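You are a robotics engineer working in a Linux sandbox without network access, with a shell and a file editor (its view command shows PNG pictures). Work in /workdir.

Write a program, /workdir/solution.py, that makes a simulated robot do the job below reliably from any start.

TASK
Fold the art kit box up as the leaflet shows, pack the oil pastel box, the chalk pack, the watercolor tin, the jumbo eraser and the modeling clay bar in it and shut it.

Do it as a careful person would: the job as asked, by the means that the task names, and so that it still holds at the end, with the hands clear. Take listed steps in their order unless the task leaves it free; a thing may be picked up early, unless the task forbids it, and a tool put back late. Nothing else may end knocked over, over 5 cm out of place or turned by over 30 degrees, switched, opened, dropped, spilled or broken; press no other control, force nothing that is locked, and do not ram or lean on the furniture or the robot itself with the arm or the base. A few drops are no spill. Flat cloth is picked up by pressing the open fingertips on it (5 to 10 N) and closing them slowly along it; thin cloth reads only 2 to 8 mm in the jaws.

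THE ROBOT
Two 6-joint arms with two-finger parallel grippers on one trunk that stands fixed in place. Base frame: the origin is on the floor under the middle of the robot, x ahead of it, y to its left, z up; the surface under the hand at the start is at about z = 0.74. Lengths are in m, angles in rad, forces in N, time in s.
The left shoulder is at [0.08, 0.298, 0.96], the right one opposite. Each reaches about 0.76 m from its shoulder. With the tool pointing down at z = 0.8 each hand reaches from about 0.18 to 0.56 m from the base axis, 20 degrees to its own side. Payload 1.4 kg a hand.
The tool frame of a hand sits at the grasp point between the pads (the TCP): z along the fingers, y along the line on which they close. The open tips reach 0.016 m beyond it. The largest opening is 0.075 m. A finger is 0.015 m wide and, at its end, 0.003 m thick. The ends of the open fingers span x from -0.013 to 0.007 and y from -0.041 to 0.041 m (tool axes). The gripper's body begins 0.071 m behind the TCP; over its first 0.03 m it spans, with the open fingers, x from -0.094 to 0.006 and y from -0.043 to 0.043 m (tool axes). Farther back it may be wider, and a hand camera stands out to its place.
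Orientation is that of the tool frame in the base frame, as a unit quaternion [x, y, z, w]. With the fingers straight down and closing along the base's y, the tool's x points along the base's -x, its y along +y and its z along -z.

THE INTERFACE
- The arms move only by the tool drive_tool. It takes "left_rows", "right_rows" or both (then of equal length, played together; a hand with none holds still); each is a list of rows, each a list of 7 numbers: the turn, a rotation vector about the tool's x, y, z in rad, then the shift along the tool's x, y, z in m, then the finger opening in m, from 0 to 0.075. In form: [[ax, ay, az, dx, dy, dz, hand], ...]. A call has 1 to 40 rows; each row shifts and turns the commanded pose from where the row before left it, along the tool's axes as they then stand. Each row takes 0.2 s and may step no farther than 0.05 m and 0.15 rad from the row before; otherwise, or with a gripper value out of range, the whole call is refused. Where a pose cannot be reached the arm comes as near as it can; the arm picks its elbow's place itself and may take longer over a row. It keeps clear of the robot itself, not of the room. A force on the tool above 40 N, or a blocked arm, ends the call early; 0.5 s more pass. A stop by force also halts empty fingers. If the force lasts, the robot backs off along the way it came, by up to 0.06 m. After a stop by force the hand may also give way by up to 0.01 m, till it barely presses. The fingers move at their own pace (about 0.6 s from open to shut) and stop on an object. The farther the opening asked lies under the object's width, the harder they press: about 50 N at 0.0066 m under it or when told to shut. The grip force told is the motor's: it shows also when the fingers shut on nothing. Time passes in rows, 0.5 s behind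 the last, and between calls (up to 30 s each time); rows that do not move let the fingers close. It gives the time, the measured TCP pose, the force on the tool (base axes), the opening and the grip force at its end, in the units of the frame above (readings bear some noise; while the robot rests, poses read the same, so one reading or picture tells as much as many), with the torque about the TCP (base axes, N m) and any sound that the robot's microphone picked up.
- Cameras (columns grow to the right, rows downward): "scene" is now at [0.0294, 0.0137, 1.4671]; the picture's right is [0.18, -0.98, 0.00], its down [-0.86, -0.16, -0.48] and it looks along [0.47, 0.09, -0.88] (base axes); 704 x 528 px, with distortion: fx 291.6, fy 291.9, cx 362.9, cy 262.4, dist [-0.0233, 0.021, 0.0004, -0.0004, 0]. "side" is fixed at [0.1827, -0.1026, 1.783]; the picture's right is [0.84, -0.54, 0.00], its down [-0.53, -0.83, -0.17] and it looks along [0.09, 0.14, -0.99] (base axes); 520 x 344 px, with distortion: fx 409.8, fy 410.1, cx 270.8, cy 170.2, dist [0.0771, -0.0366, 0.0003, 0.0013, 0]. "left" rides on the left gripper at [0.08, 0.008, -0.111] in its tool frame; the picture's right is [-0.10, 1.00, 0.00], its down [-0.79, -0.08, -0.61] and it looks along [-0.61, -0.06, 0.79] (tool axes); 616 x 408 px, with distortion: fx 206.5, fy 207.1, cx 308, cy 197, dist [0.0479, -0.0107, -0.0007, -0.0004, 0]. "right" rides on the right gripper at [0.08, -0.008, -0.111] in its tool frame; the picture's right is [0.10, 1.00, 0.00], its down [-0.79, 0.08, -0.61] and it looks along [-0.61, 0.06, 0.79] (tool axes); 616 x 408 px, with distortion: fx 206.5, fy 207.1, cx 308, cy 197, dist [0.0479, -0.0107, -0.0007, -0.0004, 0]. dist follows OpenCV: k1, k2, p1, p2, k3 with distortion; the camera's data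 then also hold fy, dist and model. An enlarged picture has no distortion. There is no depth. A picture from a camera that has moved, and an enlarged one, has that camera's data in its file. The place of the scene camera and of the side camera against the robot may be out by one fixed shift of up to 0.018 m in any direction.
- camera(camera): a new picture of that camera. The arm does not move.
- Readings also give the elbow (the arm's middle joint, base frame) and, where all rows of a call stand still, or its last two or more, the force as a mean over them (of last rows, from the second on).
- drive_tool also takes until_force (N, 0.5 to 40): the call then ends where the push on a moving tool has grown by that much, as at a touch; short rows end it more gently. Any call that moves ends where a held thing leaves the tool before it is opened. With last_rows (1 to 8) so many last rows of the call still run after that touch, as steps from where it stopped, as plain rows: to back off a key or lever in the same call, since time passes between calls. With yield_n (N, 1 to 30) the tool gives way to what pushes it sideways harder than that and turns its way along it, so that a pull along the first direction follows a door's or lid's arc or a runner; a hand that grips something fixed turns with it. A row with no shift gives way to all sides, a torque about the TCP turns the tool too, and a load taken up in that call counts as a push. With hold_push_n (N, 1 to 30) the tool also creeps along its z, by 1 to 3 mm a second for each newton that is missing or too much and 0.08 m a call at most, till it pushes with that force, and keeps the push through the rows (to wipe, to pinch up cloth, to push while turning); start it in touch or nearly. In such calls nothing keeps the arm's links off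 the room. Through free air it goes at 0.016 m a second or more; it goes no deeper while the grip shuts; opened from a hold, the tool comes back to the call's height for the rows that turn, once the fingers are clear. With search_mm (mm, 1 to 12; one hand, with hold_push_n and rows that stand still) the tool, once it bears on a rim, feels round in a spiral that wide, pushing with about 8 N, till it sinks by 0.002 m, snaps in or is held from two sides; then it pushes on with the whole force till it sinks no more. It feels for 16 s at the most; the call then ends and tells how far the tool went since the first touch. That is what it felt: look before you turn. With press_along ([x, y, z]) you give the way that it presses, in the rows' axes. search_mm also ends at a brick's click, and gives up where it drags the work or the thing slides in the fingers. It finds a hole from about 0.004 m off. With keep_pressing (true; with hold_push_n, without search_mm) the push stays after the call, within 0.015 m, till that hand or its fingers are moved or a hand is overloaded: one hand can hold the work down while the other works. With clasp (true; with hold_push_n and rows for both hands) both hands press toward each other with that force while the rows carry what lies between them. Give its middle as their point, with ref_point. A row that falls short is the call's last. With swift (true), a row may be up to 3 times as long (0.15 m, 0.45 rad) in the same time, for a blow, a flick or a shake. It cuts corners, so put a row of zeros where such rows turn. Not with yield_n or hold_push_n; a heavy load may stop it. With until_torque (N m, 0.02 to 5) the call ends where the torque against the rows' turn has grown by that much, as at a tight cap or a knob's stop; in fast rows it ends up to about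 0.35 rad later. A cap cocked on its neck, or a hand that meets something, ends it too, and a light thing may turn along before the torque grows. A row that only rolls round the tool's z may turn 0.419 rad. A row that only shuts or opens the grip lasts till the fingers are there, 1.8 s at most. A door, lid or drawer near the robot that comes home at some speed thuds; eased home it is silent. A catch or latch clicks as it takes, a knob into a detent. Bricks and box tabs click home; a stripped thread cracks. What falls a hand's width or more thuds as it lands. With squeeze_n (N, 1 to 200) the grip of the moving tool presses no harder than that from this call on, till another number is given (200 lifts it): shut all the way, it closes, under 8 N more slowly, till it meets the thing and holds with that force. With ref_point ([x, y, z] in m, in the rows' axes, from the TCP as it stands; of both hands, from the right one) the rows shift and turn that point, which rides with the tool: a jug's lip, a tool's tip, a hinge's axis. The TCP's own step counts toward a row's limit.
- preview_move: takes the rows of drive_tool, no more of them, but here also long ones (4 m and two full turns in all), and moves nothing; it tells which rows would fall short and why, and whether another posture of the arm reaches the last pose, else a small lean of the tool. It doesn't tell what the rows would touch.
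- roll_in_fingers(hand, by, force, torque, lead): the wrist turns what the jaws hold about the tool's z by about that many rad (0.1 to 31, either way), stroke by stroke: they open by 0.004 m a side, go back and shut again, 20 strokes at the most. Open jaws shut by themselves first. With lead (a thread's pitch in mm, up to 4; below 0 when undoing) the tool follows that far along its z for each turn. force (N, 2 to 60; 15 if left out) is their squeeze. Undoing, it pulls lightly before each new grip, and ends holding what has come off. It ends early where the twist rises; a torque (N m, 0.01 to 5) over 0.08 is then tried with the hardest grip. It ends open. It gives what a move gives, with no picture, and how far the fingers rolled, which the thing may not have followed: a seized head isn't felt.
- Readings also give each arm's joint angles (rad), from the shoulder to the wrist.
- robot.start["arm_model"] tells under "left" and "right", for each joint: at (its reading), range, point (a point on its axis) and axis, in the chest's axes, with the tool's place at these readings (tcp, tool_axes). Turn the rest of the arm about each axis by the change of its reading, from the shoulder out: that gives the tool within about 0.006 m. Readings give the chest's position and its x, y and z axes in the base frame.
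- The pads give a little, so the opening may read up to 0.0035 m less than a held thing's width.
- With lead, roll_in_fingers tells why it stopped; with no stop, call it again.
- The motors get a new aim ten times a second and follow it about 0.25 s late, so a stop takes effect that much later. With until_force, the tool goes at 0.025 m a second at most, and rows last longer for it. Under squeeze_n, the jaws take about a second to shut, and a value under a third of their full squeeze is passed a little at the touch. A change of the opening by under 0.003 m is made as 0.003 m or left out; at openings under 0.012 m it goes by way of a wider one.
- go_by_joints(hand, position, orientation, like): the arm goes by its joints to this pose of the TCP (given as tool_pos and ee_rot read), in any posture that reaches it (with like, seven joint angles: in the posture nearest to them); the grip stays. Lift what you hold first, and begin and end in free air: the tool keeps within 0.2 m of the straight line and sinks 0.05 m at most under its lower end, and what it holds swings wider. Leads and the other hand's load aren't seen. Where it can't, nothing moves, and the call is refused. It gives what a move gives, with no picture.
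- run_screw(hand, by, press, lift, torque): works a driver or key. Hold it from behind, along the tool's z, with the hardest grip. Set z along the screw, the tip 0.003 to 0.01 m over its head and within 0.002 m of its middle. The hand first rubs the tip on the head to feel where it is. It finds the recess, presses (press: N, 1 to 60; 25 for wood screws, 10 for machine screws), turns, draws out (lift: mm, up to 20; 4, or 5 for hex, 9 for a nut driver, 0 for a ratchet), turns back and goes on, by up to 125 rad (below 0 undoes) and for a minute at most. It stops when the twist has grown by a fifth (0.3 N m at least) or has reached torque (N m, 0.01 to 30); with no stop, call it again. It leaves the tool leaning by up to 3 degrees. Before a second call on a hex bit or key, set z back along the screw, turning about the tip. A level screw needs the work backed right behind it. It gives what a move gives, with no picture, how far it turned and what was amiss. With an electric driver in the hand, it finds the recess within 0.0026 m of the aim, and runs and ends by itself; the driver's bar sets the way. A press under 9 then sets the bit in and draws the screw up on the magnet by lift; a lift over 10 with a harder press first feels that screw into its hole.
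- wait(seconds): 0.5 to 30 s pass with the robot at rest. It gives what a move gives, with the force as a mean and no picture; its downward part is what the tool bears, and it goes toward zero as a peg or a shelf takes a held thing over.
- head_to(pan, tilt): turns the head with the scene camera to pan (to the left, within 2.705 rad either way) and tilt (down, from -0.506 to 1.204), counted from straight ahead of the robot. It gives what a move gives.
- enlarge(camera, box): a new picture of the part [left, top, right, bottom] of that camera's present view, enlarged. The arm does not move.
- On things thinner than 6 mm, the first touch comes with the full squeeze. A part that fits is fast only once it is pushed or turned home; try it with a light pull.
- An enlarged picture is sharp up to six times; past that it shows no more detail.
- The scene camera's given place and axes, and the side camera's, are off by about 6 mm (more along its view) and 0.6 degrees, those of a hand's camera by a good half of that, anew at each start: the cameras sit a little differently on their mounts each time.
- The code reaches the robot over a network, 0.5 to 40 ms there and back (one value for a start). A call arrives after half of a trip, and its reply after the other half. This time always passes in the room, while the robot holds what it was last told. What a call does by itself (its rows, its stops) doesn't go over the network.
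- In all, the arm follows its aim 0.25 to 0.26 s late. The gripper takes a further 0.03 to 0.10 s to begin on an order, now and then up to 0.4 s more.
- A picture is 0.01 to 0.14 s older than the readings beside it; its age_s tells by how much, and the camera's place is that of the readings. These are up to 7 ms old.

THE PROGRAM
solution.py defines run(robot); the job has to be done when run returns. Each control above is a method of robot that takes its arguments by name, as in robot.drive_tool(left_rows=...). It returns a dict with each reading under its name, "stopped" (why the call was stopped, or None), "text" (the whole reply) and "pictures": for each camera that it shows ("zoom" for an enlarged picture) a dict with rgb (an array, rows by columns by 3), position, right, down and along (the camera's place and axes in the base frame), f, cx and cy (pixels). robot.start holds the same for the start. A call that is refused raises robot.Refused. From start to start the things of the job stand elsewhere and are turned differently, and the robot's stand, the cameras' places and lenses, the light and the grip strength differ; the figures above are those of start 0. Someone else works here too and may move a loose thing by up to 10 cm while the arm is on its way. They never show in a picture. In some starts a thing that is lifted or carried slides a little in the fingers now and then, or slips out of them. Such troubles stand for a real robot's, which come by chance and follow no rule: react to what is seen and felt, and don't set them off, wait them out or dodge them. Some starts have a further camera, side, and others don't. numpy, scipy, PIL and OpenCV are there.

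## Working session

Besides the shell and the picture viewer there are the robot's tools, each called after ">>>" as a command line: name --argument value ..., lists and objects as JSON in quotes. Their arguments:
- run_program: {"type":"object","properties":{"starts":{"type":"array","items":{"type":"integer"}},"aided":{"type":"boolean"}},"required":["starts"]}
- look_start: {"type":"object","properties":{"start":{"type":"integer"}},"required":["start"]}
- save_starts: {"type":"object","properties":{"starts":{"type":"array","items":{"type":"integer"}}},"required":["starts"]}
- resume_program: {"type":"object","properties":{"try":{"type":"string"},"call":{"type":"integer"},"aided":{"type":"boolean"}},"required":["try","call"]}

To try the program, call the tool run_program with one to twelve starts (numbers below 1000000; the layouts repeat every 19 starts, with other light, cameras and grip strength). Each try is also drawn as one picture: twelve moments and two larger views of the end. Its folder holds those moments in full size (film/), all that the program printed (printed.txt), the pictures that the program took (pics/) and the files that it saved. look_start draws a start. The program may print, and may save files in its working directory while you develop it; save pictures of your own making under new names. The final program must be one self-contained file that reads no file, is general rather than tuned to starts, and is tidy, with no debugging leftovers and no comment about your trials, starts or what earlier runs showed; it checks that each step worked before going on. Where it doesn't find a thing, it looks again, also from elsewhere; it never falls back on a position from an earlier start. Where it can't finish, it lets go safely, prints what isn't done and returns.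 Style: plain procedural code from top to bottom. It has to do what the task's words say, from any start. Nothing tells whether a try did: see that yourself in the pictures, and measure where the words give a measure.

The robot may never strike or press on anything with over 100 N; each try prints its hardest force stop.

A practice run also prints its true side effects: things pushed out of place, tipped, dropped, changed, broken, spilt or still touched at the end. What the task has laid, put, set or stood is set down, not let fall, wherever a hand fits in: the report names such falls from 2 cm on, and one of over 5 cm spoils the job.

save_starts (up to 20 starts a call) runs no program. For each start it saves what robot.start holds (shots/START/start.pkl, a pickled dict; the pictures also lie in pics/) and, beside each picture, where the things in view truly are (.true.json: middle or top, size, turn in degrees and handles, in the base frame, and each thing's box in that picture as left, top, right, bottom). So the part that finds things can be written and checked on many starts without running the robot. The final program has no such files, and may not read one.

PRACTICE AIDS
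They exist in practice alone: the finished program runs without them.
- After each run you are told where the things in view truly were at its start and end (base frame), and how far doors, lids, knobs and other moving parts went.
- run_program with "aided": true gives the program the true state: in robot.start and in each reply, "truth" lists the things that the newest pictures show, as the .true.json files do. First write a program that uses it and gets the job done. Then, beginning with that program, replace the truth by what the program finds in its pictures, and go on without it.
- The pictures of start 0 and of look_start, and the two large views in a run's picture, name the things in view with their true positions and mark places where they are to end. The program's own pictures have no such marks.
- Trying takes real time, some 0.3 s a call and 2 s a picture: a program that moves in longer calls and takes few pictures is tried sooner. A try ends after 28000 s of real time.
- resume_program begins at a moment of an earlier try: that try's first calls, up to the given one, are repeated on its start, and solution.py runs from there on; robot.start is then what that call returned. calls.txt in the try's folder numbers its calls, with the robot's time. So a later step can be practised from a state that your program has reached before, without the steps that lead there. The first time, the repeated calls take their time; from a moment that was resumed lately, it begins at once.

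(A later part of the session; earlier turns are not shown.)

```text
truly, parts that move: art kit box right side turns from 90 (shut) to 0 (open) degrees: 0 at the start, 0 to 160.2 on the way, 89.9 at the end; art kit box right back ear turns from 90 (shut) to 0 (open) degrees: 0 at the start, -75.6 to 170.1 on the way, 90.6 at the end; art kit box right front ear turns from 90 (shut) to 0 (open) degrees: -0 at the start, -75.7 to 163.2 on the way, 89.6 at the end; art kit box back wall turns from 90 (shut) to 0 (open) degrees: -0 at the start, -0.9 to 90.5 on the way, 87.9 at the end; art kit box front wall turns from 90 (shut) to 0 (open) degrees: -0 at the start, -0 to 90.5 on the way, 89.5 at the end; art kit box right lid wing turns from 90 (shut) to 0 (open) degrees: 0 at the start, 0 to 172 on the way, 97.3 at the end; art kit box wall top turns from 90 (shut) to 0 (open) degrees: -0 at the start, -0 to 97.8 on the way, 82.3 at the end; art kit box inner wall turns from 90 (shut) to 0 (open) degrees: -0 at the start, -1.6 to 110.8 on the way, 96.9 at the end

start 71: the program ran to its end; ended at 1210 s after 570 calls; force stops 0; side effects: none; picture: runs/108_start71/film.png
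truly, at the start (base frame, m): art kit box middle [0.419, -0.046, 0.741], turned 173.0 degrees; oil pastel box middle [0.624, 0.254, 0.754], turned -84.0 degrees; art kit box inside top [0.418, -0.048, 0.743], turned 173.0 degrees; chalk pack middle [0.545, 0.26, 0.755], turned -88.0 degrees; watercolor tin middle [0.474, 0.243, 0.753], turned -84.0 degrees; jumbo eraser middle [0.409, 0.25, 0.754], turned -88.0 degrees; modeling clay bar middle [0.352, 0.233, 0.755], turned -84.0 degrees; art kit box right side middle [0.282, -0.028, 0.741], turned to 0.0 degrees (shut 90.0, open 0.0); art kit box right front ear middle [0.297, 0.088, 0.741], turned to -0.0 degrees (shut 90.0, open 0.0); art kit box right back ear middle [0.267, -0.145, 0.741], turned to 0.0 degrees (shut 90.0, open 0.0); art kit box front wall middle [0.434, 0.071, 0.741], turned to -0.0 degrees (shut 90.0, open 0.0); art kit box back wall middle [0.403, -0.163, 0.741], turned to -0.0 degrees (shut 90.0, open 0.0); art kit box wall top middle [0.438, 0.101, 0.741], turned to -0.0 degrees (shut 90.0, open 0.0); supplies mat middle [0.494, 0.25, 0.742], turned -86.0 degrees; art kit box inner wall middle [0.442, 0.13, 0.741], turned to -0.0 degrees (shut 90.0, open 0.0); art kit box right lid wing middle [0.262, -0.262, 0.741], turned to 0.0 degrees (shut 90.0, open 0.0)
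truly, at the end (base frame, m): art kit box middle [0.433, -0.061, 0.741], turned 157.0 degrees; oil pastel box middle [0.366, -0.057, 0.752], turned -116.0 degrees; art kit box inside top [0.432, -0.062, 0.743], turned 157.0 degrees; chalk pack middle [0.463, -0.088, 0.753], turned -23.0 degrees; watercolor tin middle [0.481, -0.041, 0.751], turned -24.0 degrees; jumbo eraser middle [0.396, 0.005, 0.752], turned 156.0 degrees; modeling clay bar middle [0.425, -0.122, 0.753], turned -23.0 degrees; supplies mat middle [0.494, 0.25, 0.742], turned -86.0 degrees; art kit box right front ear middle [0.392, 0.053, 0.768], turned to 89.6 degrees (shut 90.0, open 0.0); art kit box wall top middle [0.467, 0.021, 0.795], turned to 84.5 degrees (shut 90.0, open 0.0); art kit box front wall middle [0.469, 0.024, 0.768], turned to 89.5 degrees (shut 90.0, open 0.0); art kit box inner wall middle [0.466, 0.017, 0.769], turned to 94.7 degrees (shut 90.0, open 0.0); art kit box right side middle [0.33, -0.017, 0.768], turned to 89.6 degrees (shut 90.0, open 0.0); art kit box lid flap middle [0.464, 0.013, 0.766], turned to 85.5 degrees (shut 90.0, open 0.0); art kit box right lid wing middle [0.334, -0.023, 0.77], turned to 93.2 degrees (shut 90.0, open 0.0); art kit box left back ear middle [0.473, -0.174, 0.768], turned to 89.5 degrees (shut 90.0, open 0.0)
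truly, parts that move: art kit box right side turns from 90 (shut) to 0 (open) degrees: 0 at the start, 0 to 159.6 on the way, 89.6 at the end; art kit box right front ear turns from 90 (shut) to 0 (open) degrees: -0 at the start, -73.9 to 160.1 on the way, 89.6 at the end; art kit box right back ear turns from 90 (shut) to 0 (open) degrees: 0 at the start, -73.8 to 156.9 on the way, 90 at the end; art kit box front wall turns from 90 (shut) to 0 (open) degrees: -0 at the start, -0 to 90.5 on the way, 89.5 at the end; art kit box back wall turns from 90 (shut) to 0 (open) degrees: -0 at the start, -0.4 to 90.5 on the way, 87.8 at the end; art kit box wall top turns from 90 (shut) to 0 (open) degrees: -0 at the start, -0 to 99.5 on the way, 84.5 at the end; art kit box inner wall turns from 90 (shut) to 0 (open) degrees: -0 at the start, -0 to 108.8 on the way, 94.7 at the end; art kit box right lid wing turns from 90 (shut) to 0 (open) degrees: 0 at the start, 0 to 165.6 on the way, 93.2 at the end

start 75: the program ran to its end; ended at 1356 s after 629 calls; force stops 0; side effects: none; picture: runs/108_start75/film.png
truly, at the start (base frame, m): art kit box middle [0.488, -0.094, 0.741], turned 153.0 degrees; oil pastel box middle [0.667, 0.253, 0.754], turned -80.0 degrees; art kit box inside top [0.488, -0.095, 0.743], turned 153.0 degrees; chalk pack middle [0.588, 0.254, 0.755], turned -84.0 degrees; watercolor tin middle [0.517, 0.233, 0.753], turned -80.0 degrees; jumbo eraser middle [0.452, 0.236, 0.754], turned -84.0 degrees; modeling clay bar middle [0.396, 0.216, 0.755], turned -80.0 degrees; art kit box right back ear middle [0.312, -0.137, 0.741], turned to 0.0 degrees (shut 90.0, open 0.0); art kit box right side middle [0.365,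 -0.032, 0.741], turned to 0.0 degrees (shut 90.0, open 0.0); art kit box right lid wing middle [0.269, -0.247, 0.741], turned to 0.0 degrees (shut 90.0, open 0.0); art kit box right front ear middle [0.417, 0.073, 0.741], turned to -0.0 degrees (shut 90.0, open 0.0); art kit box back wall middle [0.436, -0.2, 0.741], turned to -0.0 degrees (shut 90.0, open 0.0); art kit box lid middle [0.385, -0.301, 0.741], turned to -0.0 degrees (shut 90.0, open 0.0); art kit box front wall middle [0.541, 0.012, 0.741], turned to -0.0 degrees (shut 90.0, open 0.0); art kit box wall top middle [0.555, 0.039, 0.741], turned to -0.0 degrees (shut 90.0, open 0.0); art kit box inner wall middle [0.568, 0.065, 0.741], turned to -0.0 degrees (shut 90.0, open 0.0)
truly, at the end (base frame, m): art kit box middle [0.441, -0.068, 0.741], turned 153.0 degrees; oil pastel box middle [0.375, -0.061, 0.752], turned 64.0 degrees; art kit box inside top [0.44, -0.07, 0.743], turned 153.0 degrees; chalk pack middle [0.47, -0.095, 0.753], turned -29.0 degrees; watercolor tin middle [0.49, -0.05, 0.751], turned -27.0 degrees; jumbo eraser middle [0.408, 0.001, 0.752], turned 153.0 degrees; modeling clay bar middle [0.433, -0.13, 0.753], turned -27.0 degrees; supplies mat middle [0.537, 0.241, 0.742], turned -82.0 degrees; art kit box right front ear middle [0.407, 0.048, 0.768], turned to 89.6 degrees (shut 90.0, open 0.0); art kit box wall top middle [0.48, 0.011, 0.795], turned to 80.2 degrees (shut 90.0, open 0.0); art kit box right side middle [0.341, -0.018, 0.768], turned to 89.6 degrees (shut 90.0, open 0.0); art kit box front wall middle [0.482, 0.014, 0.768], turned to 89.6 degrees (shut 90.0, open 0.0); art kit box inner wall middle [0.479, 0.007, 0.77], turned to 99.0 degrees (shut 90.0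, open 0.0); art kit box right lid wing middle [0.346, -0.025, 0.771], turned to 97.9 degrees (shut 90.0, open 0.0); art kit box lid flap middle [0.477, 0.003, 0.766], turned to 85.4 degrees (shut 90.0, open 0.0); art kit box left back ear middle [0.475, -0.184, 0.768], turned to 89.5 degrees (shut 90.0, open 0.0)
truly, parts that move: art kit box right back ear turns from 90 (shut) to 0 (open) degrees: 0 at the start, -75.5 to 164.5 on the way, 90.1 at the end; art kit box right side turns from 90 (shut) to 0 (open) degrees: 0 at the start, 0 to 160.1 on the way, 89.6 at the end; art kit box right lid wing turns from 90 (shut) to 0 (open) degrees: 0 at the start, 0 to 172 on the way, 97.9 at the end; art kit box right front ear turns from 90 (shut) to 0 (open) degrees: -0 at the start, -75.6 to 160.7 on the way, 89.6 at the end; art kit box back wall turns from 90 (shut) to 0 (open) degrees: -0 at the start, -0 to 90.5 on the way, 87.8 at the end; art kit box lid turns from 90 (shut) to 0 (open) degrees: -0 at the start, -0.1 to 94.4 on the way, 94.4 at the end; art kit box front wall turns from 90 (shut) to 0 (open) degrees: -0 at the start, -0 to 90.5 on the way, 89.6 at the end; art kit box wall top turns from 90 (shut) to 0 (open) degrees: -0 at the start, -0 to 93.2 on the way, 80.2 at the end

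start 80: the program ran to its end; ended at 1073 s after 507 calls; force stops 0; side effects: art tray was pushed out of place; picture: runs/108_start80/film.png
truly, at the start (base frame, m): art kit box middle [0.318, -0.24, 0.741], turned -176.0 degrees; oil pastel box middle [0.188, 0.151, 0.754], turned 99.0 degrees; art kit box inside top [0.318, -0.241, 0.743], turned -176.0 degrees; chalk pack middle [0.267, 0.148, 0.755], turned 95.0 degrees; watercolor tin middle [0.338, 0.168, 0.753], turned 99.0 degrees; jumbo eraser middle [0.403, 0.164, 0.754], turned 95.0 degrees; modeling clay bar middle [0.459, 0.183, 0.755], turned 99.0 degrees; art kit box front wall middle [0.309, -0.122, 0.741], turned to -0.0 degrees (shut 90.0, open 0.0); art kit box wall top middle [0.307, -0.092, 0.741], turned to -0.0 degrees (shut 90.0, open 0.0); art kit box inner wall middle [0.305, -0.063, 0.741], turned to -0.0 degrees (shut 90.0, open 0.0); art kit box right front ear middle [0.172, -0.133, 0.741], turned to -0.0 degrees (shut 90.0, open 0.0); art kit box right side middle [0.18, -0.25, 0.741], turned to 0.0 degrees (shut 90.0, open 0.0); art kit box left front ear middle [0.447, -0.112, 0.741], turned to -0.0 degrees (shut 90.0, open 0.0); art kit box left side middle [0.456, -0.229, 0.741], turned to 0.0 degrees (shut 90.0, open 0.0); art kit box back wall middle [0.327, -0.357, 0.741], turned to -0.0 degrees (shut 90.0, open 0.0); art kit box right back ear middle [0.189, -0.367, 0.741], turned to 0.0 degrees (shut 90.0, open 0.0)
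truly, at the end (base frame, m): art kit box middle [0.434, -0.061, 0.741], turned 150.0 degrees; oil pastel box middle [0.367, -0.054, 0.752], turned 60.0 degrees; art kit box inside top [0.433, -0.063, 0.743], turned 150.0 degrees; chalk pack middle [0.456, -0.091, 0.753], turned 150.0 degrees; watercolor tin middle [0.484, -0.046, 0.751], turned 150.0 degrees; jumbo eraser middle [0.404, 0.012, 0.752], turned -31.0 degrees; modeling clay bar middle [0.425, -0.127, 0.753], turned 149.0 degrees; supplies mat middle [0.378, 0.183, 0.742], turned 96.0 degrees; art kit box right front ear middle [0.407, 0.056, 0.768], turned to 89.6 degrees (shut 90.0, open 0.0); art kit box wall top middle [0.478, 0.015, 0.795], turned to 82.6 degrees (shut 90.0, open 0.0); art kit box right side middle [0.337, -0.005, 0.768], turned to 89.7 degrees (shut 90.0, open 0.0); art kit box right lid wing middle [0.341, -0.013, 0.77], turned to 97.0 degrees (shut 90.0, open 0.0); art kit box front wall middle [0.48, 0.018, 0.768], turned to 89.5 degrees (shut 90.0, open 0.0); art kit box inner wall middle [0.476, 0.012, 0.769], turned to 96.6 degrees (shut 90.0, open 0.0); art kit box lid flap middle [0.474, 0.008, 0.766], turned to 85.4 degrees (shut 90.0, open 0.0); spiral notebook middle [0.645, 0.45, 0.783], turned -180.0 degrees
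truly, parts that move: art kit box front wall turns from 90 (shut) to 0 (open) degrees: -0 at the start, -0.1 to 90.5 on the way, 89.5 at the end; art kit box wall top turns from 90 (shut) to 0 (open) degrees: -0 at the start, -0 to 102.4 on the way, 82.6 at the end; art kit box inner wall turns from 90 (shut) to 0 (open) degrees: -0 at the start, -0 to 110.3 on the way, 96.6 at the end; art kit box right front ear turns from 90 (shut) to 0 (open) degrees: -0 at the start, -76.4 to 163 on the way, 89.6 at the end; art kit box right side turns from 90 (shut) to 0 (open) degrees: 0 at the start, 0 to 160.4 on the way, 89.7 at the end; art kit box left front ear turns from 90 (shut) to 0 (open) degrees: -0 at the start, -76.1 to 161.1 on the way, 89.6 at the end; art kit box left side turns from 90 (shut) to 0 (open) degrees: 0 at the start, 0 to 160.3 on the way, 89.7 at the end; art kit box back wall turns from 90 (shut) to 0 (open) degrees: -0 at the start, -0.4 to 90.5 on the way, 87.8 at the end
```

```bash
cd /workdir; for n in 60 69; do echo "#### $n"; grep -n "^==\|^look\|trouble\|TROUBLE\|CRASH\|rehearsal" runs/108_start$n/out.txt | cut -c1-170 | head -56; done
```

```text
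#### 60
4:== 104.9 far move 0.407 -0.100 -13 3s
6:look 0 @55 m0.99 0.427 -0.101 -14  | err [1 1] -0.2
7:== 136.3 far {'far': 14} 1s
9:trouble: 55 the arms would meet
10:look 1 @59 m0.99 0.427 -0.101 -14  | err [1 1] -0.2
11:== 139.0 far {'far': 14} 3s
17:look 2 @73 m0.99 0.428 -0.101 -14 far=15(15) | err [0 1] -0.7
18:== 177.5 far {'far': 86, 'far front': -28, 'far back': -28} 1s
23:look 3 @86 m0.99 0.425 -0.102 -15 far=92(92) far_front=-38(-38) far_back=-37(-38) | err [0 0] 0.2
24:== 221.4 near move 0.407 -0.100 0 23s
26:look 4 @92 m0.99 0.411 -0.101 -0  | err [-0 0] 0.1
27:== 260.4 near {'near': 14} 9s
34:look 5 @108 m0.99 0.413 -0.101 -0 near=1(1) | err [0 1] 0.2
35:== 306.0 near move 0.407 -0.140 0 24s
37:look 6 @114 m0.99 0.405 -0.138 0  | err [-0 0] -0.5
38:== 345.0 near {'near': 14} 21s
44:look 7 @126 m0.99 0.405 -0.137 -0 near=13(13) | err [-1 0] -0.6
45:== 395.2 near {'near': 86, 'near front': -28, 'near back': -28} 2s
50:look 8 @138 m0.99 0.411 -0.137 -2 near=84(84) near_front=-4(-4) near_back=-4(-4) | err [-1 1] -0.0
51:== 426.4 far front {'far front': 83} 1s
56:look 9 @148 m0.98 0.409 -0.139 -2 far_front=4(4) | err [-0 0] -0.7
57:== 456.4 far front {'far front': 83} 1s
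62:look 10 @158 m0.99 0.409 -0.139 -2 far_front=90(86) | err [0 0] -0.4
63:== 486.5 near back {'near back': 83} 1s
68:look 11 @169 m0.98 0.409 -0.139 -2 near_back=83(84) | err [0 0] -0.4
69:== 520.9 near front {'near front': 83} 1s
74:look 12 @179 m0.99 0.409 -0.139 -2 near_front=84(82) | err [0 0] -0.4
75:== 545.3 far back {'far back': 83} 1s
80:look 13 @189 m0.99 0.408 -0.139 -2 far_back=83(83) | err [-0 1] -0.4
81:== 575.3 inner {'front': 10, 'top': 4, 'inner': 3} 1s
87:look 14 @201 m0.98 0.408 -0.139 -2 front=11(10) top=12(16) inner=3(1) | err [-0 2] -0.4
88:== 600.3 inner {'front': 10, 'top': 54, 'inner': 3} 1s
93:look 15 @213 m0.98 0.409 -0.140 -2 front=8(10) top=55(15) inner=4(45) | err [-1 2] 0.1
94:== 635.5 inner {'front': 43, 'top': 55, 'inner': 3} 1s
99:look 16 @223 m0.97 0.409 -0.141 -2 front=40(43) top=56(16) inner=4(45) | err [-0 1] 0.1
100:== 660.4 inner move 0.407 -0.100 -8 1s
102:look 17 @229 m0.97 0.407 -0.104 -7 top=56(16) inner=3(45) | err [0 1] 0.1
103:== 676.6 inner {'far': 90, 'near': 90, 'far front': 90, 'near front': 90, 'front': 90, 'top': 82, 'inner': 97} 1s
114:look 18 @247 m0.93 0.408 -0.109 -8 front=48(52) top=80(26) inner=2(71) far=90(91) far_front=96(88) near=81(84) near_front=90(83) | err [0 -0] -0.5
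115:== 710.2 inner {'far': 90, 'near': 90, 'far front': 90, 'near front': 90, 'front': 90, 'top': 82, 'inner': 97} 1s
125:look 19 @262 m0.98 0.408 -0.109 -8 front=50(52) top=92(32) inner=3(71) far=91(91) far_front=88(88) near=84(84) near_front=88(83) | err [0 1] -0.7
126:== 741.2 inner {'far': 90, 'near': 90, 'far front': 90, 'near front': 90, 'front': 90, 'top': 82, 'inner': 97} 1s
136:look 20 @277 m0.97 0.407 -0.109 -8 front=51(52) top=87(32) inner=8(72) far=91(91) far_front=84(88) near=84(84) near_front=90(83) | err [-0 1] -0.5
137:== 772.1 inner {'far': 90, 'near': 90, 'far front': 90, 'near front': 90, 'front': 90, 'top': 82, 'inner': 97} 1s
147:look 21 @292 m0.97 0.407 -0.111 -8 front=51(52) top=92(33) inner=4(72) far=91(91) far_front=96(88) near=85(84) near_front=92(83) | err [-0 0] -0.1
148:== 804.1 inner {'far': 90, 'near': 90, 'far front': 90, 'near front': 90, 'front': 90, 'top': 82, 'inner': 97} 1s
158:look 22 @307 m0.97 0.407 -0.111 -8 front=51(52) top=87(33) inner=8(72) far=91(91) far_front=90(88) near=84(84) near_front=90(83) | err [-0 1] -0.1
159:== 836.4 inner {'far': 90, 'near': 90, 'far front': 90, 'near front': 90, 'front': 90, 'top': 82, 'inner': 97} 1s
164:trouble: 312 stopped in row 3 (left hand): the force on the tool passed its limit at 40 N (the readings are from after the stop); the commanded pose is now the measur
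168:look 23 @341 m0.97 0.407 -0.111 -8 front=51(90) top=87(59) inner=8(121) | err [243 -225] 22.3
169:== 907.2 inner {'far': 90, 'near': 90, 'far front': 90, 'near front': 90, 'front': 90, 'top': 82, 'inner': 97} 2s
181:look 24 @389 m0.97 0.407 -0.111 -8 front=51(50) top=87(32) inner=8(72) far=91(86) far_front=90(86) near=84(84) near_front=90(82) | err [245 -270] 19.9
182:== 1011.1 inner move 0.407 -0.100 -8 2s
185:look 25 @416 m0.97 0.407 -0.100 -8 top=87(32) inner=8(72) near_front=90(82) | err [239 -262] 19.4
186:== 1072.8 inner {'far': 90, 'near': 90, 'far front': 90, 'near front': 90, 'front': 90, 'top': 82, 'inner': 97} 1s
197:look 26 @464 m0.97 0.407 -0.100 -8 front=51(50) top=87(32) inner=8(72) far=91(86) far_front=90(85) far_back=83(65) near=84(84) near_front=90(82) | err [233 -266] 18.8
#### 69
4:== 97.3 far move 0.404 -0.160 0 4s
6:look 0 @55 m0.98 0.417 -0.178 0  | err [0 -0] 0.0
7:== 133.0 far {'far': 14} 2s
13:look 1 @69 m0.99 0.417 -0.178 0 far=22(22) | err [1 -0] -0.1
14:== 177.2 far {'far': 86, 'far front': -28, 'far back': -28} 1s
19:look 2 @83 m0.99 0.417 -0.179 0 far=87(87) far_front=-15(-15) far_back=-15(-15) | err [1 -0] -0.1
20:== 219.5 near {'near': 14} 17s
26:look 3 @95 m0.99 0.417 -0.179 -0 near=1(1) | err [0 -0] -0.4
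27:== 265.9 near move 0.416 -0.180 -20 58s
29:look 4 @101 m0.98 0.417 -0.184 -19  | err [1 -0] 0.1
30:== 307.9 near {'near': 14} 59s
36:look 5 @113 m0.96 0.417 -0.184 -19 near=19(19) | err [1 -0] 0.1
37:== 365.8 near {'near': 86, 'near front': -28, 'near back': -28} 1s
42:look 6 @125 m0.98 0.417 -0.183 -19 near=94(93) near_front=-40(-40) near_back=-40(-40) | err [1 0] -0.0
43:== 403.1 far front {'near back': 83} 1s
48:look 7 @135 m0.98 0.422 -0.179 -19 near_back=4(4) | err [0 0] 0.3
49:== 428.1 far front {'near back': 83} 1s
54:look 8 @145 m0.98 0.427 -0.176 -20 near_back=4(5) | err [1 -0] -0.1
55:== 453.0 far front move 0.391 -0.160 -8 2s
57:look 9 @151 m0.98 0.396 -0.163 -9  | err [0 -0] 0.1
58:== 469.8 far front {'near back': 83} 2s
63:look 10 @161 m0.98 0.396 -0.163 -9 near_back=83(82) | err [1 -0] 0.1
64:== 494.5 far front {'far front': 83} 1s
69:look 11 @171 m0.98 0.395 -0.163 -8 far_front=79(78) | err [1 -0] -0.0
70:== 522.6 near front {'near front': 83} 1s
75:look 12 @181 m0.99 0.394 -0.163 -8 near_front=88(82) | err [1 -0] -0.0
76:== 546.0 far back {'far back': 83} 1s
81:look 13 @191 m0.98 0.394 -0.163 -8 far_back=82(83) near_front=88(82) | err [1 -0] -0.0
82:== 570.0 inner {'front': 10, 'top': 4, 'inner': 3} 1s
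88:look 14 @203 m0.98 0.395 -0.163 -8 front=3(3) top=-0(3) inner=2(-2) near_front=88(82) | err [1 -0] -0.0
89:== 596.3 inner {'front': 10, 'top': 4, 'inner': 3} 1s
95:look 15 @215 m0.99 0.394 -0.163 -8 front=14(13) top=10(11) inner=1(1) near_front=88(82) | err [1 0] -0.0
96:== 622.5 inner {'front': 10, 'top': 54, 'inner': 3} 1s
101:look 16 @227 m0.99 0.394 -0.164 -8 front=9(10) top=55(11) inner=4(50) near_front=88(82) | err [1 0] -0.3
102:== 652.4 inner move 0.404 -0.100 -8 1s
104:look 17 @233 m0.99 0.406 -0.104 -7 top=55(11) inner=4(49) near_front=88(81) | err [1 0] 0.3
105:== 667.7 inner {'front': 43, 'top': 55, 'inner': 3} 1s
110:look 18 @243 m1.00 0.407 -0.105 -8 front=40(43) top=59(11) inner=1(49) near_front=88(82) | err [1 -0] 0.1
111:== 694.2 inner {'far': 90, 'near': 90, 'far front': 90, 'near front': 90, 'front': 90, 'top': 82, 'inner': 97} 1s
122:look 19 @261 m0.98 0.406 -0.104 -7 front=48(52) top=83(18) inner=5(73) far=87(82) far_front=90(85) near=92(87) near_front=90(85) | err [0 -1] -0.3
123:== 726.9 inner {'far': 90, 'near': 90, 'far front': 90, 'near front': 90, 'front': 90, 'top': 82, 'inner': 97} 1s
128:trouble: 266 stopped in row 4 (left hand): the force on the tool passed its limit at 40 N (the readings are from after the stop); the commanded pose is now the measur
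132:look 20 @295 m0.98 0.406 -0.104 -7 front=48(90) top=83(59) inner=5(121) | err [242 -224] 22.2
133:== 797.7 inner {'far': 90, 'near': 90, 'far front': 90, 'near front': 90, 'front': 90, 'top': 82, 'inner': 97} 1s
144:look 21 @343 m0.98 0.406 -0.104 -7 front=48(52) top=83(32) inner=5(74) far=87(86) far_front=90(84) far_back=82(64) near=92(89) near_front=90(86) | err [232 -255] 13.4
145:== 894.2 inner {'far': 90, 'near': 90, 'far front': 90, 'near front': 90, 'front': 90, 'top': 82, 'inner': 97} 1s
156:look 22 @391 m0.98 0.406 -0.104 -7 front=48(51) top=83(32) inner=5(74) far=87(86) far_front=90(84) far_back=82(64) near=92(89) near_front=90(86) | err [227 -259] 12.6
157:== 996.7 inner move 0.404 -0.100 -8 1s
160:look 23 @418 m0.98 0.404 -0.100 -8 top=83(32) inner=5(74) far_front=90(84) far_back=82(64) | err [224 -256] 11.6
161:== 1059.0 inner {'far': 90, 'near': 90, 'far front': 90, 'near front': 90, 'front': 90, 'top': 82, 'inner': 97} 1s
172:look 24 @466 m0.98 0.404 -0.100 -8 front=48(51) top=83(32) inner=5(74) far=87(85) far_front=90(84) far_back=82(64) near=92(89) near_front=90(86) | err [220 -259] 10.9
173:== 1164.3 inner move 0.404 -0.100 -8 9s
176:look 25 @493 m0.98 0.404 -0.100 -8 top=83(32) inner=5(74) far_front=90(84) far_back=82(64) | err [215 -265] 10.3
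177:== 1233.7 inner {'far': 90, 'near': 90, 'far front': 90, 'near front': 90, 'front': 90, 'top': 82, 'inner': 97} 10s
188:look 26 @541 m0.98 0.404 -0.100 -8 front=48(51) top=83(32) inner=5(73) far=87(86) far_front=90(84) far_back=82(65) near=92(89) near_front=90(86) | err [216 -265] 10.9
189:== 1341.8 inner move 0.416 -0.100 -8 4s
```

```bash
cd /workdir; sed -n 81,113p runs/108_start60/out.txt | cut -c1-190 | sed 's/|r [^|]*|/|/'; echo; sed -n 82,100p runs/108_start69/out.txt | cut -c1-190 | sed 's/|r [^|]*|/|/'; echo; for f in runs/10[78]_start*/out.txt; do grep -A6 "== .* inner {'front': 10, 'top'" $f | grep "^[0-9]* \(fold\|off\|push\)" | sed 's/|r [^|]*|box [^]]*] [-0-9]* [0-9]*/|/' | sed 's/^[0-9]* //' | grep -v "^push" | tr '\n' ';' | sed 's/far[_a-z]*=[-0-9]* *//g; s/near[_a-z]*=[-0-9]* *//g; s/off |l [^|]*|/->/g; s/fold |l //g' | cut -c1-330; echo " ${f:5:11}"; done
```

```text
== 575.3 inner {'front': 10, 'top': 4, 'inner': 3} 1s
plan 1.24 left [7 176 15] [[-0.97, -0.21, -0.14], [0.16, -0.07, -0.98]] [  0. -20.   3.] [[-0.94, 0.35, -0.02], [0.07, 0.12, -0.99]]
193 feel |l [2 211 -1] e[2 -1 0] F[1 -0 -6] w75 |box [19 -5 1] -2 0 
194 push |l [2 201 -1] e[2 -0 1] F[0 -9 -3] w75 |box [19 -5 1] -2 0 
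195 fold |l [4 151 77] e[4 -19 1] F[-0 -7 -3] w75 |box [19 -5 1] -2 0 front=28 top=38 inner=14
197 off |l [0 204 37] e[0 1 -3] F[-0 0 1] w75 |box [19 -6 1] -2 0 front=10 top=16 inner=1
look 14 @201 m0.98 0.408 -0.139 -2 front=11(10) top=12(16) inner=3(1) | err [-0 2] -0.4
== 600.3 inner {'front': 10, 'top': 54, 'inner': 3} 1s
plan 1.43 left [-1 175 40] [[-0.96, -0.0, -0.28], [0.27, -0.1, -0.96]] [  0. -25.   3.] [[-0.77, 0.63, 0.05], [0.14, 0.24, -0.96]]
205 push |l [2 193 22] e[2 -0 -1] F[-0 -2 -0] w60 |box [19 -6 1] -2 0 
207 fold |l [7 138 25] e[7 -7 23] F[2 -0 -15] w3 |box [20 -8 1] -3 0 front=-0 top=23 inner=87
209 off |l [4 135 88] e[4 1 1] F[0 -1 -2] w55 |box [20 -8 1] -3 0 front=10 top=15 inner=45
look 15 @213 m0.98 0.409 -0.140 -2 front=8(10) top=55(15) inner=4(45) | err [-1 2] 0.1
== 635.5 inner {'front': 43, 'top': 55, 'inner': 3} 1s
plan 1.41 left [-25 140 48] [[-1.0, -0.0, 0.0], [0.0, -0.09, -1.0]] [  0. -60.   3.] [[-0.77, 0.64, 0.02], [0.07, 0.12, -0.99]]
216 push |l [-23 158 5] e[2 -4 1] F[-0 -0 0] w75 |box [19 -6 1] -3 0 
217 fold |l [-14 87 41] e[11 -13 5] F[-1 -5 -0] w75 |box [19 -6 1] -3 0 near=80 far_front=90 near_front=92 front=90
219 off |l [-24 152 97] e[1 2 -2] F[-0 0 -0] w75 |box [19 -6 1] -3 0 near_front=82 front=43
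look 16 @223 m0.97 0.409 -0.141 -2 front=40(43) top=56(16) inner=4(45) | err [-0 1] 0.1
== 660.4 inner move 0.407 -0.100 -8 1s
225 leave |box [14 32 2] -8 0 far=91 far_front=87
look 17 @229 m0.97 0.407 -0.104 -7 top=56(16) inner=3(45) | err [0 1] 0.1
== 676.6 inner {'far': 90, 'near': 90, 'far front': 90, 'near front': 90, 'front': 90, 'top': 82, 'inner': 97} 1s
plan 1.69 left [-7 163 77] [[-0.94, -0.0, -0.34], [0.22, -0.77, -0.6]] [  0. -65.   3.] [[-0.84, -0.41, -0.35], [0.0, 0.64, -0.77]]
232 push |l [-3 165 28] e[-3 1 -5] F[1 -1 -1] w54 |box [19 -3 1] -8 0 
   ! 233 ['stopped in row 12 (left hand): the held thing left the tool; the commanded pose is now the measured one']
234 fold |l [-7 78 44] e[-7 -16 19] F[5 -0 -13] w28 |box [21 -8 1] -8 0 near=83 far_front=95 near_front=91 front=91 top=21 inner=109
235 seat |l [-9 80 43] e[-9 -17 19] F[5 0 -14] w24 |box [21 -8 1] -8 0 near=84 far_front=93 top=25 inner=114
236 seat |l [-9 84 43] e[-9 -16 18] F[5 -0 -17] w20 |box [21 -8 1] -8 0 near=86 far_front=90 top=32 inner=117
237 seat |l [-6 88 44] e[-6 -15 18] F[5 -0 -20] w19 |box [21 -8 1] -8 0 near=87 near_front=90 top=39 inner=120
238 seat |l [-6 94 29] e[-6 -11 2] F[3 -1 -18] w23 |box [21 -8 1] -8 0 top=51 inner=123
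239 seat |l [-9 99 20] e[-9 -7 -6] F[2 -0 -9] w24 |box [21 -8 1] -8 0 near=88 top=56
241 off |l [-3 107 109] e[-3 2 -7] F[0 0 1] w33 |box [21 -8 1] -8 0 near=84 far_front=88 near_front=83 front=52 top=26 inner=71

== 570.0 inner {'front': 10, 'top': 4, 'inner': 3} 1s
plan 0.79 left [7 176 17] [[-0.97, -0.21, -0.14], [0.16, -0.07, -0.98]] [0. 5. 3.] [[-0.76, 0.64, 0.14], [-0.12, 0.07, -0.99]]
195 feel |l [-2 212 -0] e[-2 0 -1] F[0 -0 -4] w74 |box [9 -9 1] -9 0 
196 push |l [-3 201 -1] e[-3 -1 0] F[0 -9 -1] w75 |box [9 -9 1] -9 0 
197 fold |l [-3 114 72] e[-3 -57 -4] F[0 -1 1] w74 |box [9 -9 1] -9 0 front=3 top=3
199 off |l [-4 204 36] e[-4 0 -4] F[0 0 2] w74 |box [9 -9 1] -9 0 inner=-2
look 14 @203 m0.98 0.395 -0.163 -8 front=3(3) top=-0(3) inner=2(-2) near_front=88(82) | err [1 -0] -0.0
== 596.3 inner {'front': 10, 'top': 4, 'inner': 3} 1s
plan 0.79 left [7 176 16] [[-0.97, -0.21, -0.14], [0.16, -0.07, -0.98]] [0. 5. 3.] [[-0.76, 0.64, 0.14], [-0.12, 0.07, -0.99]]
207 feel |l [-1 212 -0] e[-1 -0 -1] F[-0 -0 -4] w75 |box [9 -9 1] -9 0 
208 push |l [-2 200 -1] e[-2 -2 1] F[0 -9 -2] w75 |box [9 -9 1] -9 0 
209 fold |l [-1 150 76] e[-1 -21 0] F[-0 -6 -3] w75 |box [9 -9 1] -9 0 front=33 top=29 inner=14
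211 off |l [0 206 36] e[0 2 -4] F[0 -0 0] w75 |box [9 -9 1] -9 0 front=13 top=11 inner=1
look 15 @215 m0.99 0.394 -0.163 -8 front=14(13) top=10(11) inner=1(1) near_front=88(82) | err [1 0] -0.0
== 622.5 inner {'front': 10, 'top': 54, 'inner': 3} 1s
plan 1.39 left [-1 175 44] [[-0.96, -0.0, -0.28], [0.27, -0.1, -0.96]] [  0. -25.   3.] [[0.05, -0.87, -0.49], [-0.26, 0.46, -0.85]]
219 push |l [-4 192 27] e[-4 -1 0] F[0 -3 -1] w61 |box [9 -9 1] -9 0 
221 fold |l [2 140 21] e[2 -4 18] F[1 -0 -15] w2 |box [9 -10 1] -9 0 far=81 front=-0 top=16 inner=94
223 off |l [-1 134 87] e[-1 1 -1] F[-0 0 0] w55 |box [9 -10 1] -9 0 front=10 top=11 inner=50

[-4 119 76] e[-4 -51 -2] F[1 -1 -0] w75 | top=5;-> inner=-2;[-2 149 71] e[-2 -22 -6] F[-0 -5 0] w75 | front=17 top=55 inner=14;-> front=3 top=24 inner=1;[-1 142 7] e[-1 -2 3] F[0 1 -10] w2 | top=101 inner=8;-> front=9 top=54 inner=1;
 107_start38
[3 112 74] e[3 -58 -1] F[-0 -1 0] w75 | top=2;-> inner=-2;[1 144 71] e[1 -26 -3] F[-0 -5 -2] w75 | front=20 top=56 inner=14;-> front=6 top=25 inner=1;[2 143 3] e[2 -2 1] F[-0 0 -11] w2 | front=2 top=101 inner=8;-> front=13 top=54 inner=1;
 107_start39
[-3 117 78] e[-3 -53 1] F[0 -2 -1] w75 | top=3;-> inner=-2;[-2 145 76] e[-2 -26 -2] F[-0 -5 -2] w75 | front=17 top=58 inner=14;-> front=3 top=26 inner=1;[-3 141 3] e[-3 -4 -1] F[1 0 -8] w2 | front=0 top=102 inner=8;-> front=9 top=55 inner=1;
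 107_start41
[-4 147 70] e[-4 -24 -5] F[-0 -6 -0] w75 | front=17 top=57 inner=14;-> front=4 top=28 inner=1;[-0 143 3] e[-0 -1 0] F[-0 0 -11] w2 | top=101 inner=8;-> front=9 top=54 inner=1;
 107_start43
[4 118 75] e[4 -53 1] F[-0 -1 0] w75 | top=3 inner=-2;-> ;[1 145 67] e[1 -25 -7] F[-0 -5 -1] w75 | front=14 top=62 inner=14;-> front=2 top=30 inner=1;[-22 143 2] e[3 -1 -0] F[-1 0 -11] w2 | top=103 inner=8;-> front=8 top=55 inner=1;
 107_start44
[4 111 76] e[4 -60 1] F[-0 -1 -1] w75 | ;-> ;[-23 112 80] e[2 -59 4] F[-1 -1 0] w74 | front=2 top=2 inner=-2;-> ;[1 143 79] e[1 -28 3] F[-0 -6 -3] w75 | front=47 top=16 inner=11;-> front=20 top=5 inner=1;[-1 175 10] e[0 0 0] F[0 0 0] w34 | front=12 top=1 inner=-2;[1 142 13] e[1 -2 11] F[0 -0 -15] w2 | front=-0 top=8 inner=103;->
 107_start48
[-8 115 67] e[-8 -55 -6] F[-0 -0 3] w75 | top=3;-> inner=-2;[-3 143 67] e[-3 -27 -6] F[-0 -5 0] w75 | front=15 top=62 inner=14;-> front=2 top=29 inner=1;[-28 143 3] e[-3 -2 2] F[-0 0 -11] w2 | top=103 inner=8;-> front=9 top=55 inner=1;
 107_start49
[1 113 77] e[1 -58 -1] F[-0 -1 1] w75 | top=7;-> ;[-0 140 70] e[-0 -31 -8] F[-0 -4 1] w75 | front=18 top=63 inner=15;-> front=5 top=29 inner=3;[-2 145 6] e[-2 -0 2] F[0 -0 -11] w2 | front=2 top=101 inner=10;-> front=14 top=54 inner=3;
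 107_start53
[-4 146 73] e[-4 -25 -3] F[0 -5 -1] w75 | front=17 top=58 inner=14;-> front=3 top=27 inner=1;[-0 142 5] e[-0 -3 1] F[-1 1 -9] w2 | front=0 top=102 inner=9;-> front=9 top=54 inner=1;
 107_start54
[2 112 79] e[2 -59 5] F[-0 -1 1] w75 | top=4 inner=-2;-> ;[-2 140 66] e[-2 -31 -7] F[-0 -4 1] w75 | front=15 top=65 inner=13;-> front=2 top=30 inner=1;[-29 142 2] e[-4 -3 1] F[1 1 -12] w4 | top=94 inner=15;-> front=8 top=50 inner=1;
 107_start55
[-3 117 77] e[-3 -54 -1] F[0 -1 -1] w74 | top=3;-> inner=-2;[-0 146 72] e[-0 -24 -6] F[-1 -5 -1] w75 | front=16 top=59 inner=14;-> front=1 top=27 inner=1;[0 142 7] e[0 -3 2] F[0 0 -9] w2 | front=3 top=100 inner=8;-> front=9 top=53 inner=1;
 107_start56
[1 114 73] e[1 -56 1] F[-0 -1 0] w75 | top=4 inner=-2;-> ;[-1 139 67] e[-1 -31 -6] F[-1 -5 -1] w75 | front=17 top=66 inner=13;-> front=4 top=30 inner=1;[-1 143 -0] e[-1 -1 -0] F[1 0 -13] w2 | front=-0 top=104 inner=8;-> front=9 top=55 inner=1;
 107_start61
[3 114 73] e[3 -56 -4] F[-0 -1 -0] w75 | top=2;-> inner=-2;[-2 144 73] e[-2 -26 -4] F[-0 -5 -2] w75 | front=18 top=58 inner=14;-> front=5 top=27 inner=1;[-2 143 8] e[-2 -2 4] F[1 0 -12] w2 | front=4 top=98 inner=8;-> front=9 top=53 inner=1;
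 108_start59
[4 151 77] e[4 -19 1] F[-0 -7 -3] w75 | front=28 top=38 inner=14;-> front=10 top=16 inner=1;[7 138 25] e[7 -7 23] F[2 -0 -15] w3 | front=-0 top=23 inner=87;-> front=10 top=15 inner=45;
 108_start60
[-1 149 72] e[-1 -22 -3] F[-0 -6 -1] w75 | front=19 top=54 inner=15;-> front=5 top=26 inner=1;[-1 145 3] e[-1 0 1] F[-0 -0 -11] w3 | front=2 top=102 inner=8;-> front=10 top=54 inner=1;
 108_start63
[-5 118 76] e[-5 -52 -1] F[0 -1 0] w74 | top=5;-> inner=-2;[-4 149 74] e[-4 -22 -3] F[-0 -6 -1] w75 | front=21 top=49 inner=14;-> front=5 top=21 inner=1;[-4 142 4] e[-4 -3 -0] F[0 0 -9] w2 | front=0 top=103 inner=8;-> front=10 top=55 inner=1;
 108_start64
[-7 117 70] e[-7 -53 -6] F[0 -1 1] w75 | top=4;-> inner=-2;[-2 139 74] e[-2 -32 -4] F[-1 -4 -1] w75 | front=19 top=63 inner=14;-> front=5 top=29 inner=1;[-3 142 5] e[-3 -3 1] F[-0 0 -9] w2 | front=1 top=102 inner=8;-> front=9 top=54 inner=1;
 108_start65
[-2 145 74] e[-2 -26 -1] F[0 -6 -4] w75 | front=22 top=52 inner=15;-> front=6 top=23 inner=1;[-1 142 2] e[-1 -2 -2] F[1 1 -12] w4 | front=0 top=93 inner=16;-> front=9 top=50 inner=4;
 108_start66
[1 110 75] e[1 -61 -1] F[-0 -0 1] w75 | ;-> ;[-1 110 78] e[-1 -60 3] F[-0 -0 1] w75 | front=2 top=4;-> inner=-2;[-3 142 74] e[-3 -28 -2] F[-0 -5 -2] w75 | front=26 top=48 inner=14;-> front=9 top=21 inner=1;[-30 142 5] e[-5 -2 3] F[0 0 -10] w2 | front=3 top=100 inner=8;-> front=10 top=53 inner=1;
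 108_start67
[-3 114 72] e[-3 -57 -4] F[0 -1 1] w74 | front=3 top=3;-> inner=-2;[-1 150 76] e[-1 -21 0] F[-0 -6 -3] w75 | front=33 top=29 inner=14;-> front=13 top=11 inner=1;[2 140 21] e[2 -4 18] F[1 -0 -15] w2 | front=-0 top=16 inner=94;-> front=10 top=11 inner=50;
 108_start69
[2 114 78] e[2 -56 0] F[-0 -0 1] w75 | ;-> inner=-2;[-2 147 75] e[-2 -23 -2] F[-0 -5 -1] w75 | front=20 top=53 inner=14;-> front=6 top=24 inner=1;[-4 142 7] e[-4 -3 3] F[1 0 -10] w2 | top=98 inner=8;-> front=10 top=52 inner=2;
 108_start70
[1 148 76] e[1 -22 -1] F[0 -6 -4] w75 | front=22 top=48 inner=15;-> front=6 top=22 inner=1;[-0 142 7] e[-0 -3 4] F[0 1 -12] w2 | front=3 top=100 inner=8;-> front=10 top=53 inner=2;
 108_start71
[2 121 74] e[2 -49 -3] F[-1 -1 3] w75 | inner=-1;-> ;[8 120 76] e[8 -51 -1] F[-1 -1 1] w75 | ;-> ;[-1 121 72] e[-1 -50 -4] F[-0 -1 1] w75 | top=2;-> ;[-1 151 73] e[-1 -19 -4] F[-1 -6 -1] w75 | front=18 top=50 inner=15;-> front=4 top=22 inner=1;[-1 143 4] e[-1 -2 0] F[0 0 -6] w4 | front=-0 top=93 inner=14;-> front=9 top=50 inner=
 108_start75
[0 146 67] e[0 -24 -6] F[-1 -5 -0] w75 | front=15 top=60 inner=14;-> front=0 top=29 inner=1;[0 142 1] e[0 -2 -1] F[1 0 -12] w2 | top=102 inner=8;-> front=9 top=54 inner=1;
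 108_start80
```

```bash
cd /workdir; grep -n "^==\|^found\|trouble\|^way\|drag\|leave |\|pull" runs/108_start80/out.txt | cut -c1-220 | sed -n '/pack\|draw/,$p' | head -30; tail -2 runs/108_start80/out.txt | cut -c1-500; head -3 runs/108_start80/out.txt | cut -c1-400; for f in runs/108_start*/out.txt; do echo ${f:5:11} $(grep -c "^==" $f) $(grep "^trouble" $f | cut -d' ' -f3-9 | tr '\n' ';' | cut -c1-200); done
```

```text
152:== 847.4 pack chalk pack
153:way chalk pack [264 147] err [3 1] 0 left 0.9
154:way chalk pack [264 143] err [3 -3] -1 left 0.9
159:312 leave |l [37 -14 65] e[-1 1 -6] F[-1 0 2] w49 |box [4 4 1] -31 0 
160:== 871.7 pack watercolor tin
161:way watercolor tin [335 166] err [2 -1] -2 left 0.7
162:way watercolor tin [335 168] err [2 1] -1 left 0.7
167:319 leave |l [34 38 64] e[-2 -0 -8] F[-1 0 3] w45 |box [4 4 1] -31 0 
168:== 895.5 pack modeling clay bar
169:way modeling clay bar [454 179] err [-0 -3] -1 left 0.9
170:way modeling clay bar [455 187] err [1 5] 1 left 0.9
175:326 leave |l [22 -60 66] e[-0 2 -5] F[-1 0 2] w33 |box [4 4 1] -31 0 
176:== 919.2 pack oil pastel box
178:== 919.2 pack jumbo eraser
179:way jumbo eraser [398 161] err [-0 -2] -1 left 0.0
180:way jumbo eraser [399 165] err [1 2] -1 left 0.0
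181:way jumbo eraser [400 164] err [2 1] -1 left 0.0
182:way jumbo eraser [400 164] err [2 1] -1 left 0.0
184:trouble: 330 no way for the arms: left hand would fall short: row 2, 3, 4, 5, 6, 7, 8, 9, 10, 11 (row 2: joint 6 at its end (1 is at the shoulder); short by 0.006 m and 2.147 rad; another posture of the arm reaches t
187:found 336 {'jumbo': '[398 160]err [-0 -2] -1', 'pastel': '[193 148]err [10 0] 12'} missing set()
188:found 337 {'clay': '[406 -144]err [-3 0] 0', 'watercolor': '[467 -64]err [-4 0] -1', 'chalk': '[439 -108]err [-3 1] 0'} missing set()
189:== 934.6 pack oil pastel box
191:== 934.6 pack jumbo eraser
192:way jumbo eraser [398 160] err [-0 -2] -1 left 0.0
193:way jumbo eraser [399 164] err [1 2] -2 left 0.0
194:way jumbo eraser [399 164] err [1 2] -2 left 0.0
195:way jumbo eraser [399 164] err [1 2] -2 left 0.0
200:346 leave |l [-57 47 66] e[-1 2 -6] F[-0 -0 2] w31 |box [3 4 1] -31 0 
201:== 968.8 draw in oil pastel box
202:348 leave |l [-235 170 31] e[5 1 -6] F[-1 -0 -0] w0 |box [3 4 1] -31 0 
end t 1072.3
box 0.434 -0.061 -30 far=90 near=90 far_front=90 near_front=90 far_back=90 near_back=90 front=90 top=83 inner=97 back=88 lid=94 far_wing=97 near_wing=97 flap=85 {'kit': '[434 -61]', 'pastel': '[367 -54]', 'chalk': '[456 -91]', 'watercolor': '[484 -46]', 'jumbo': '[404 12]', 'clay': '[425 -127]', 'supplies': '[378 183]'}
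rehearsal travel no way for the arms: right hand would fall short: row 7, 8, 9, 10, 11, 12, 13, 14, 15, 16, 17, 18, 19, 20, 21, 22, 23, 24, 25, 26 (row 7: the arm woul
calibrated t 96.5 leaflet [ 0.58 -0.2 ] 0
{'kit': '[318 -240]', 'pastel': '[188 151]', 'chalk': '[267 148]', 'watercolor': '[338 168]', 'jumbo': '[403 164]', 'clay': '[459 183]', 'supplies': '[317 160]'} gauge [-6 0]
108_start59 33 stopped in row 6 (left hand): the;
108_start60 31 the arms would meet;stopped in row 3 (left hand): the;
108_start63 46 stopped in row 7 (left hand): the;no way for the arms: left hand;no way for the arms: left hand;stopped in row 6 (left hand): the;
108_start64 32 stopped in row 5 (left hand): the;stopped in row 3 (left hand): the;stopped in row 3 (left hand): the;
108_start65 30 stopped in row 5 (left hand): the;no hold on the oil pastel box;
108_start66 33 stopped in row 4 (right hand): the;
108_start67 39
108_start69 29 stopped in row 4 (left hand): the;
108_start70 35 no way for the arms: right hand;
108_start71 38 the oil pastel box is not where;no way for the arms: left hand;no way for the arms: left hand;
108_start75 43
108_start80 35 no way for the arms: left hand;
```

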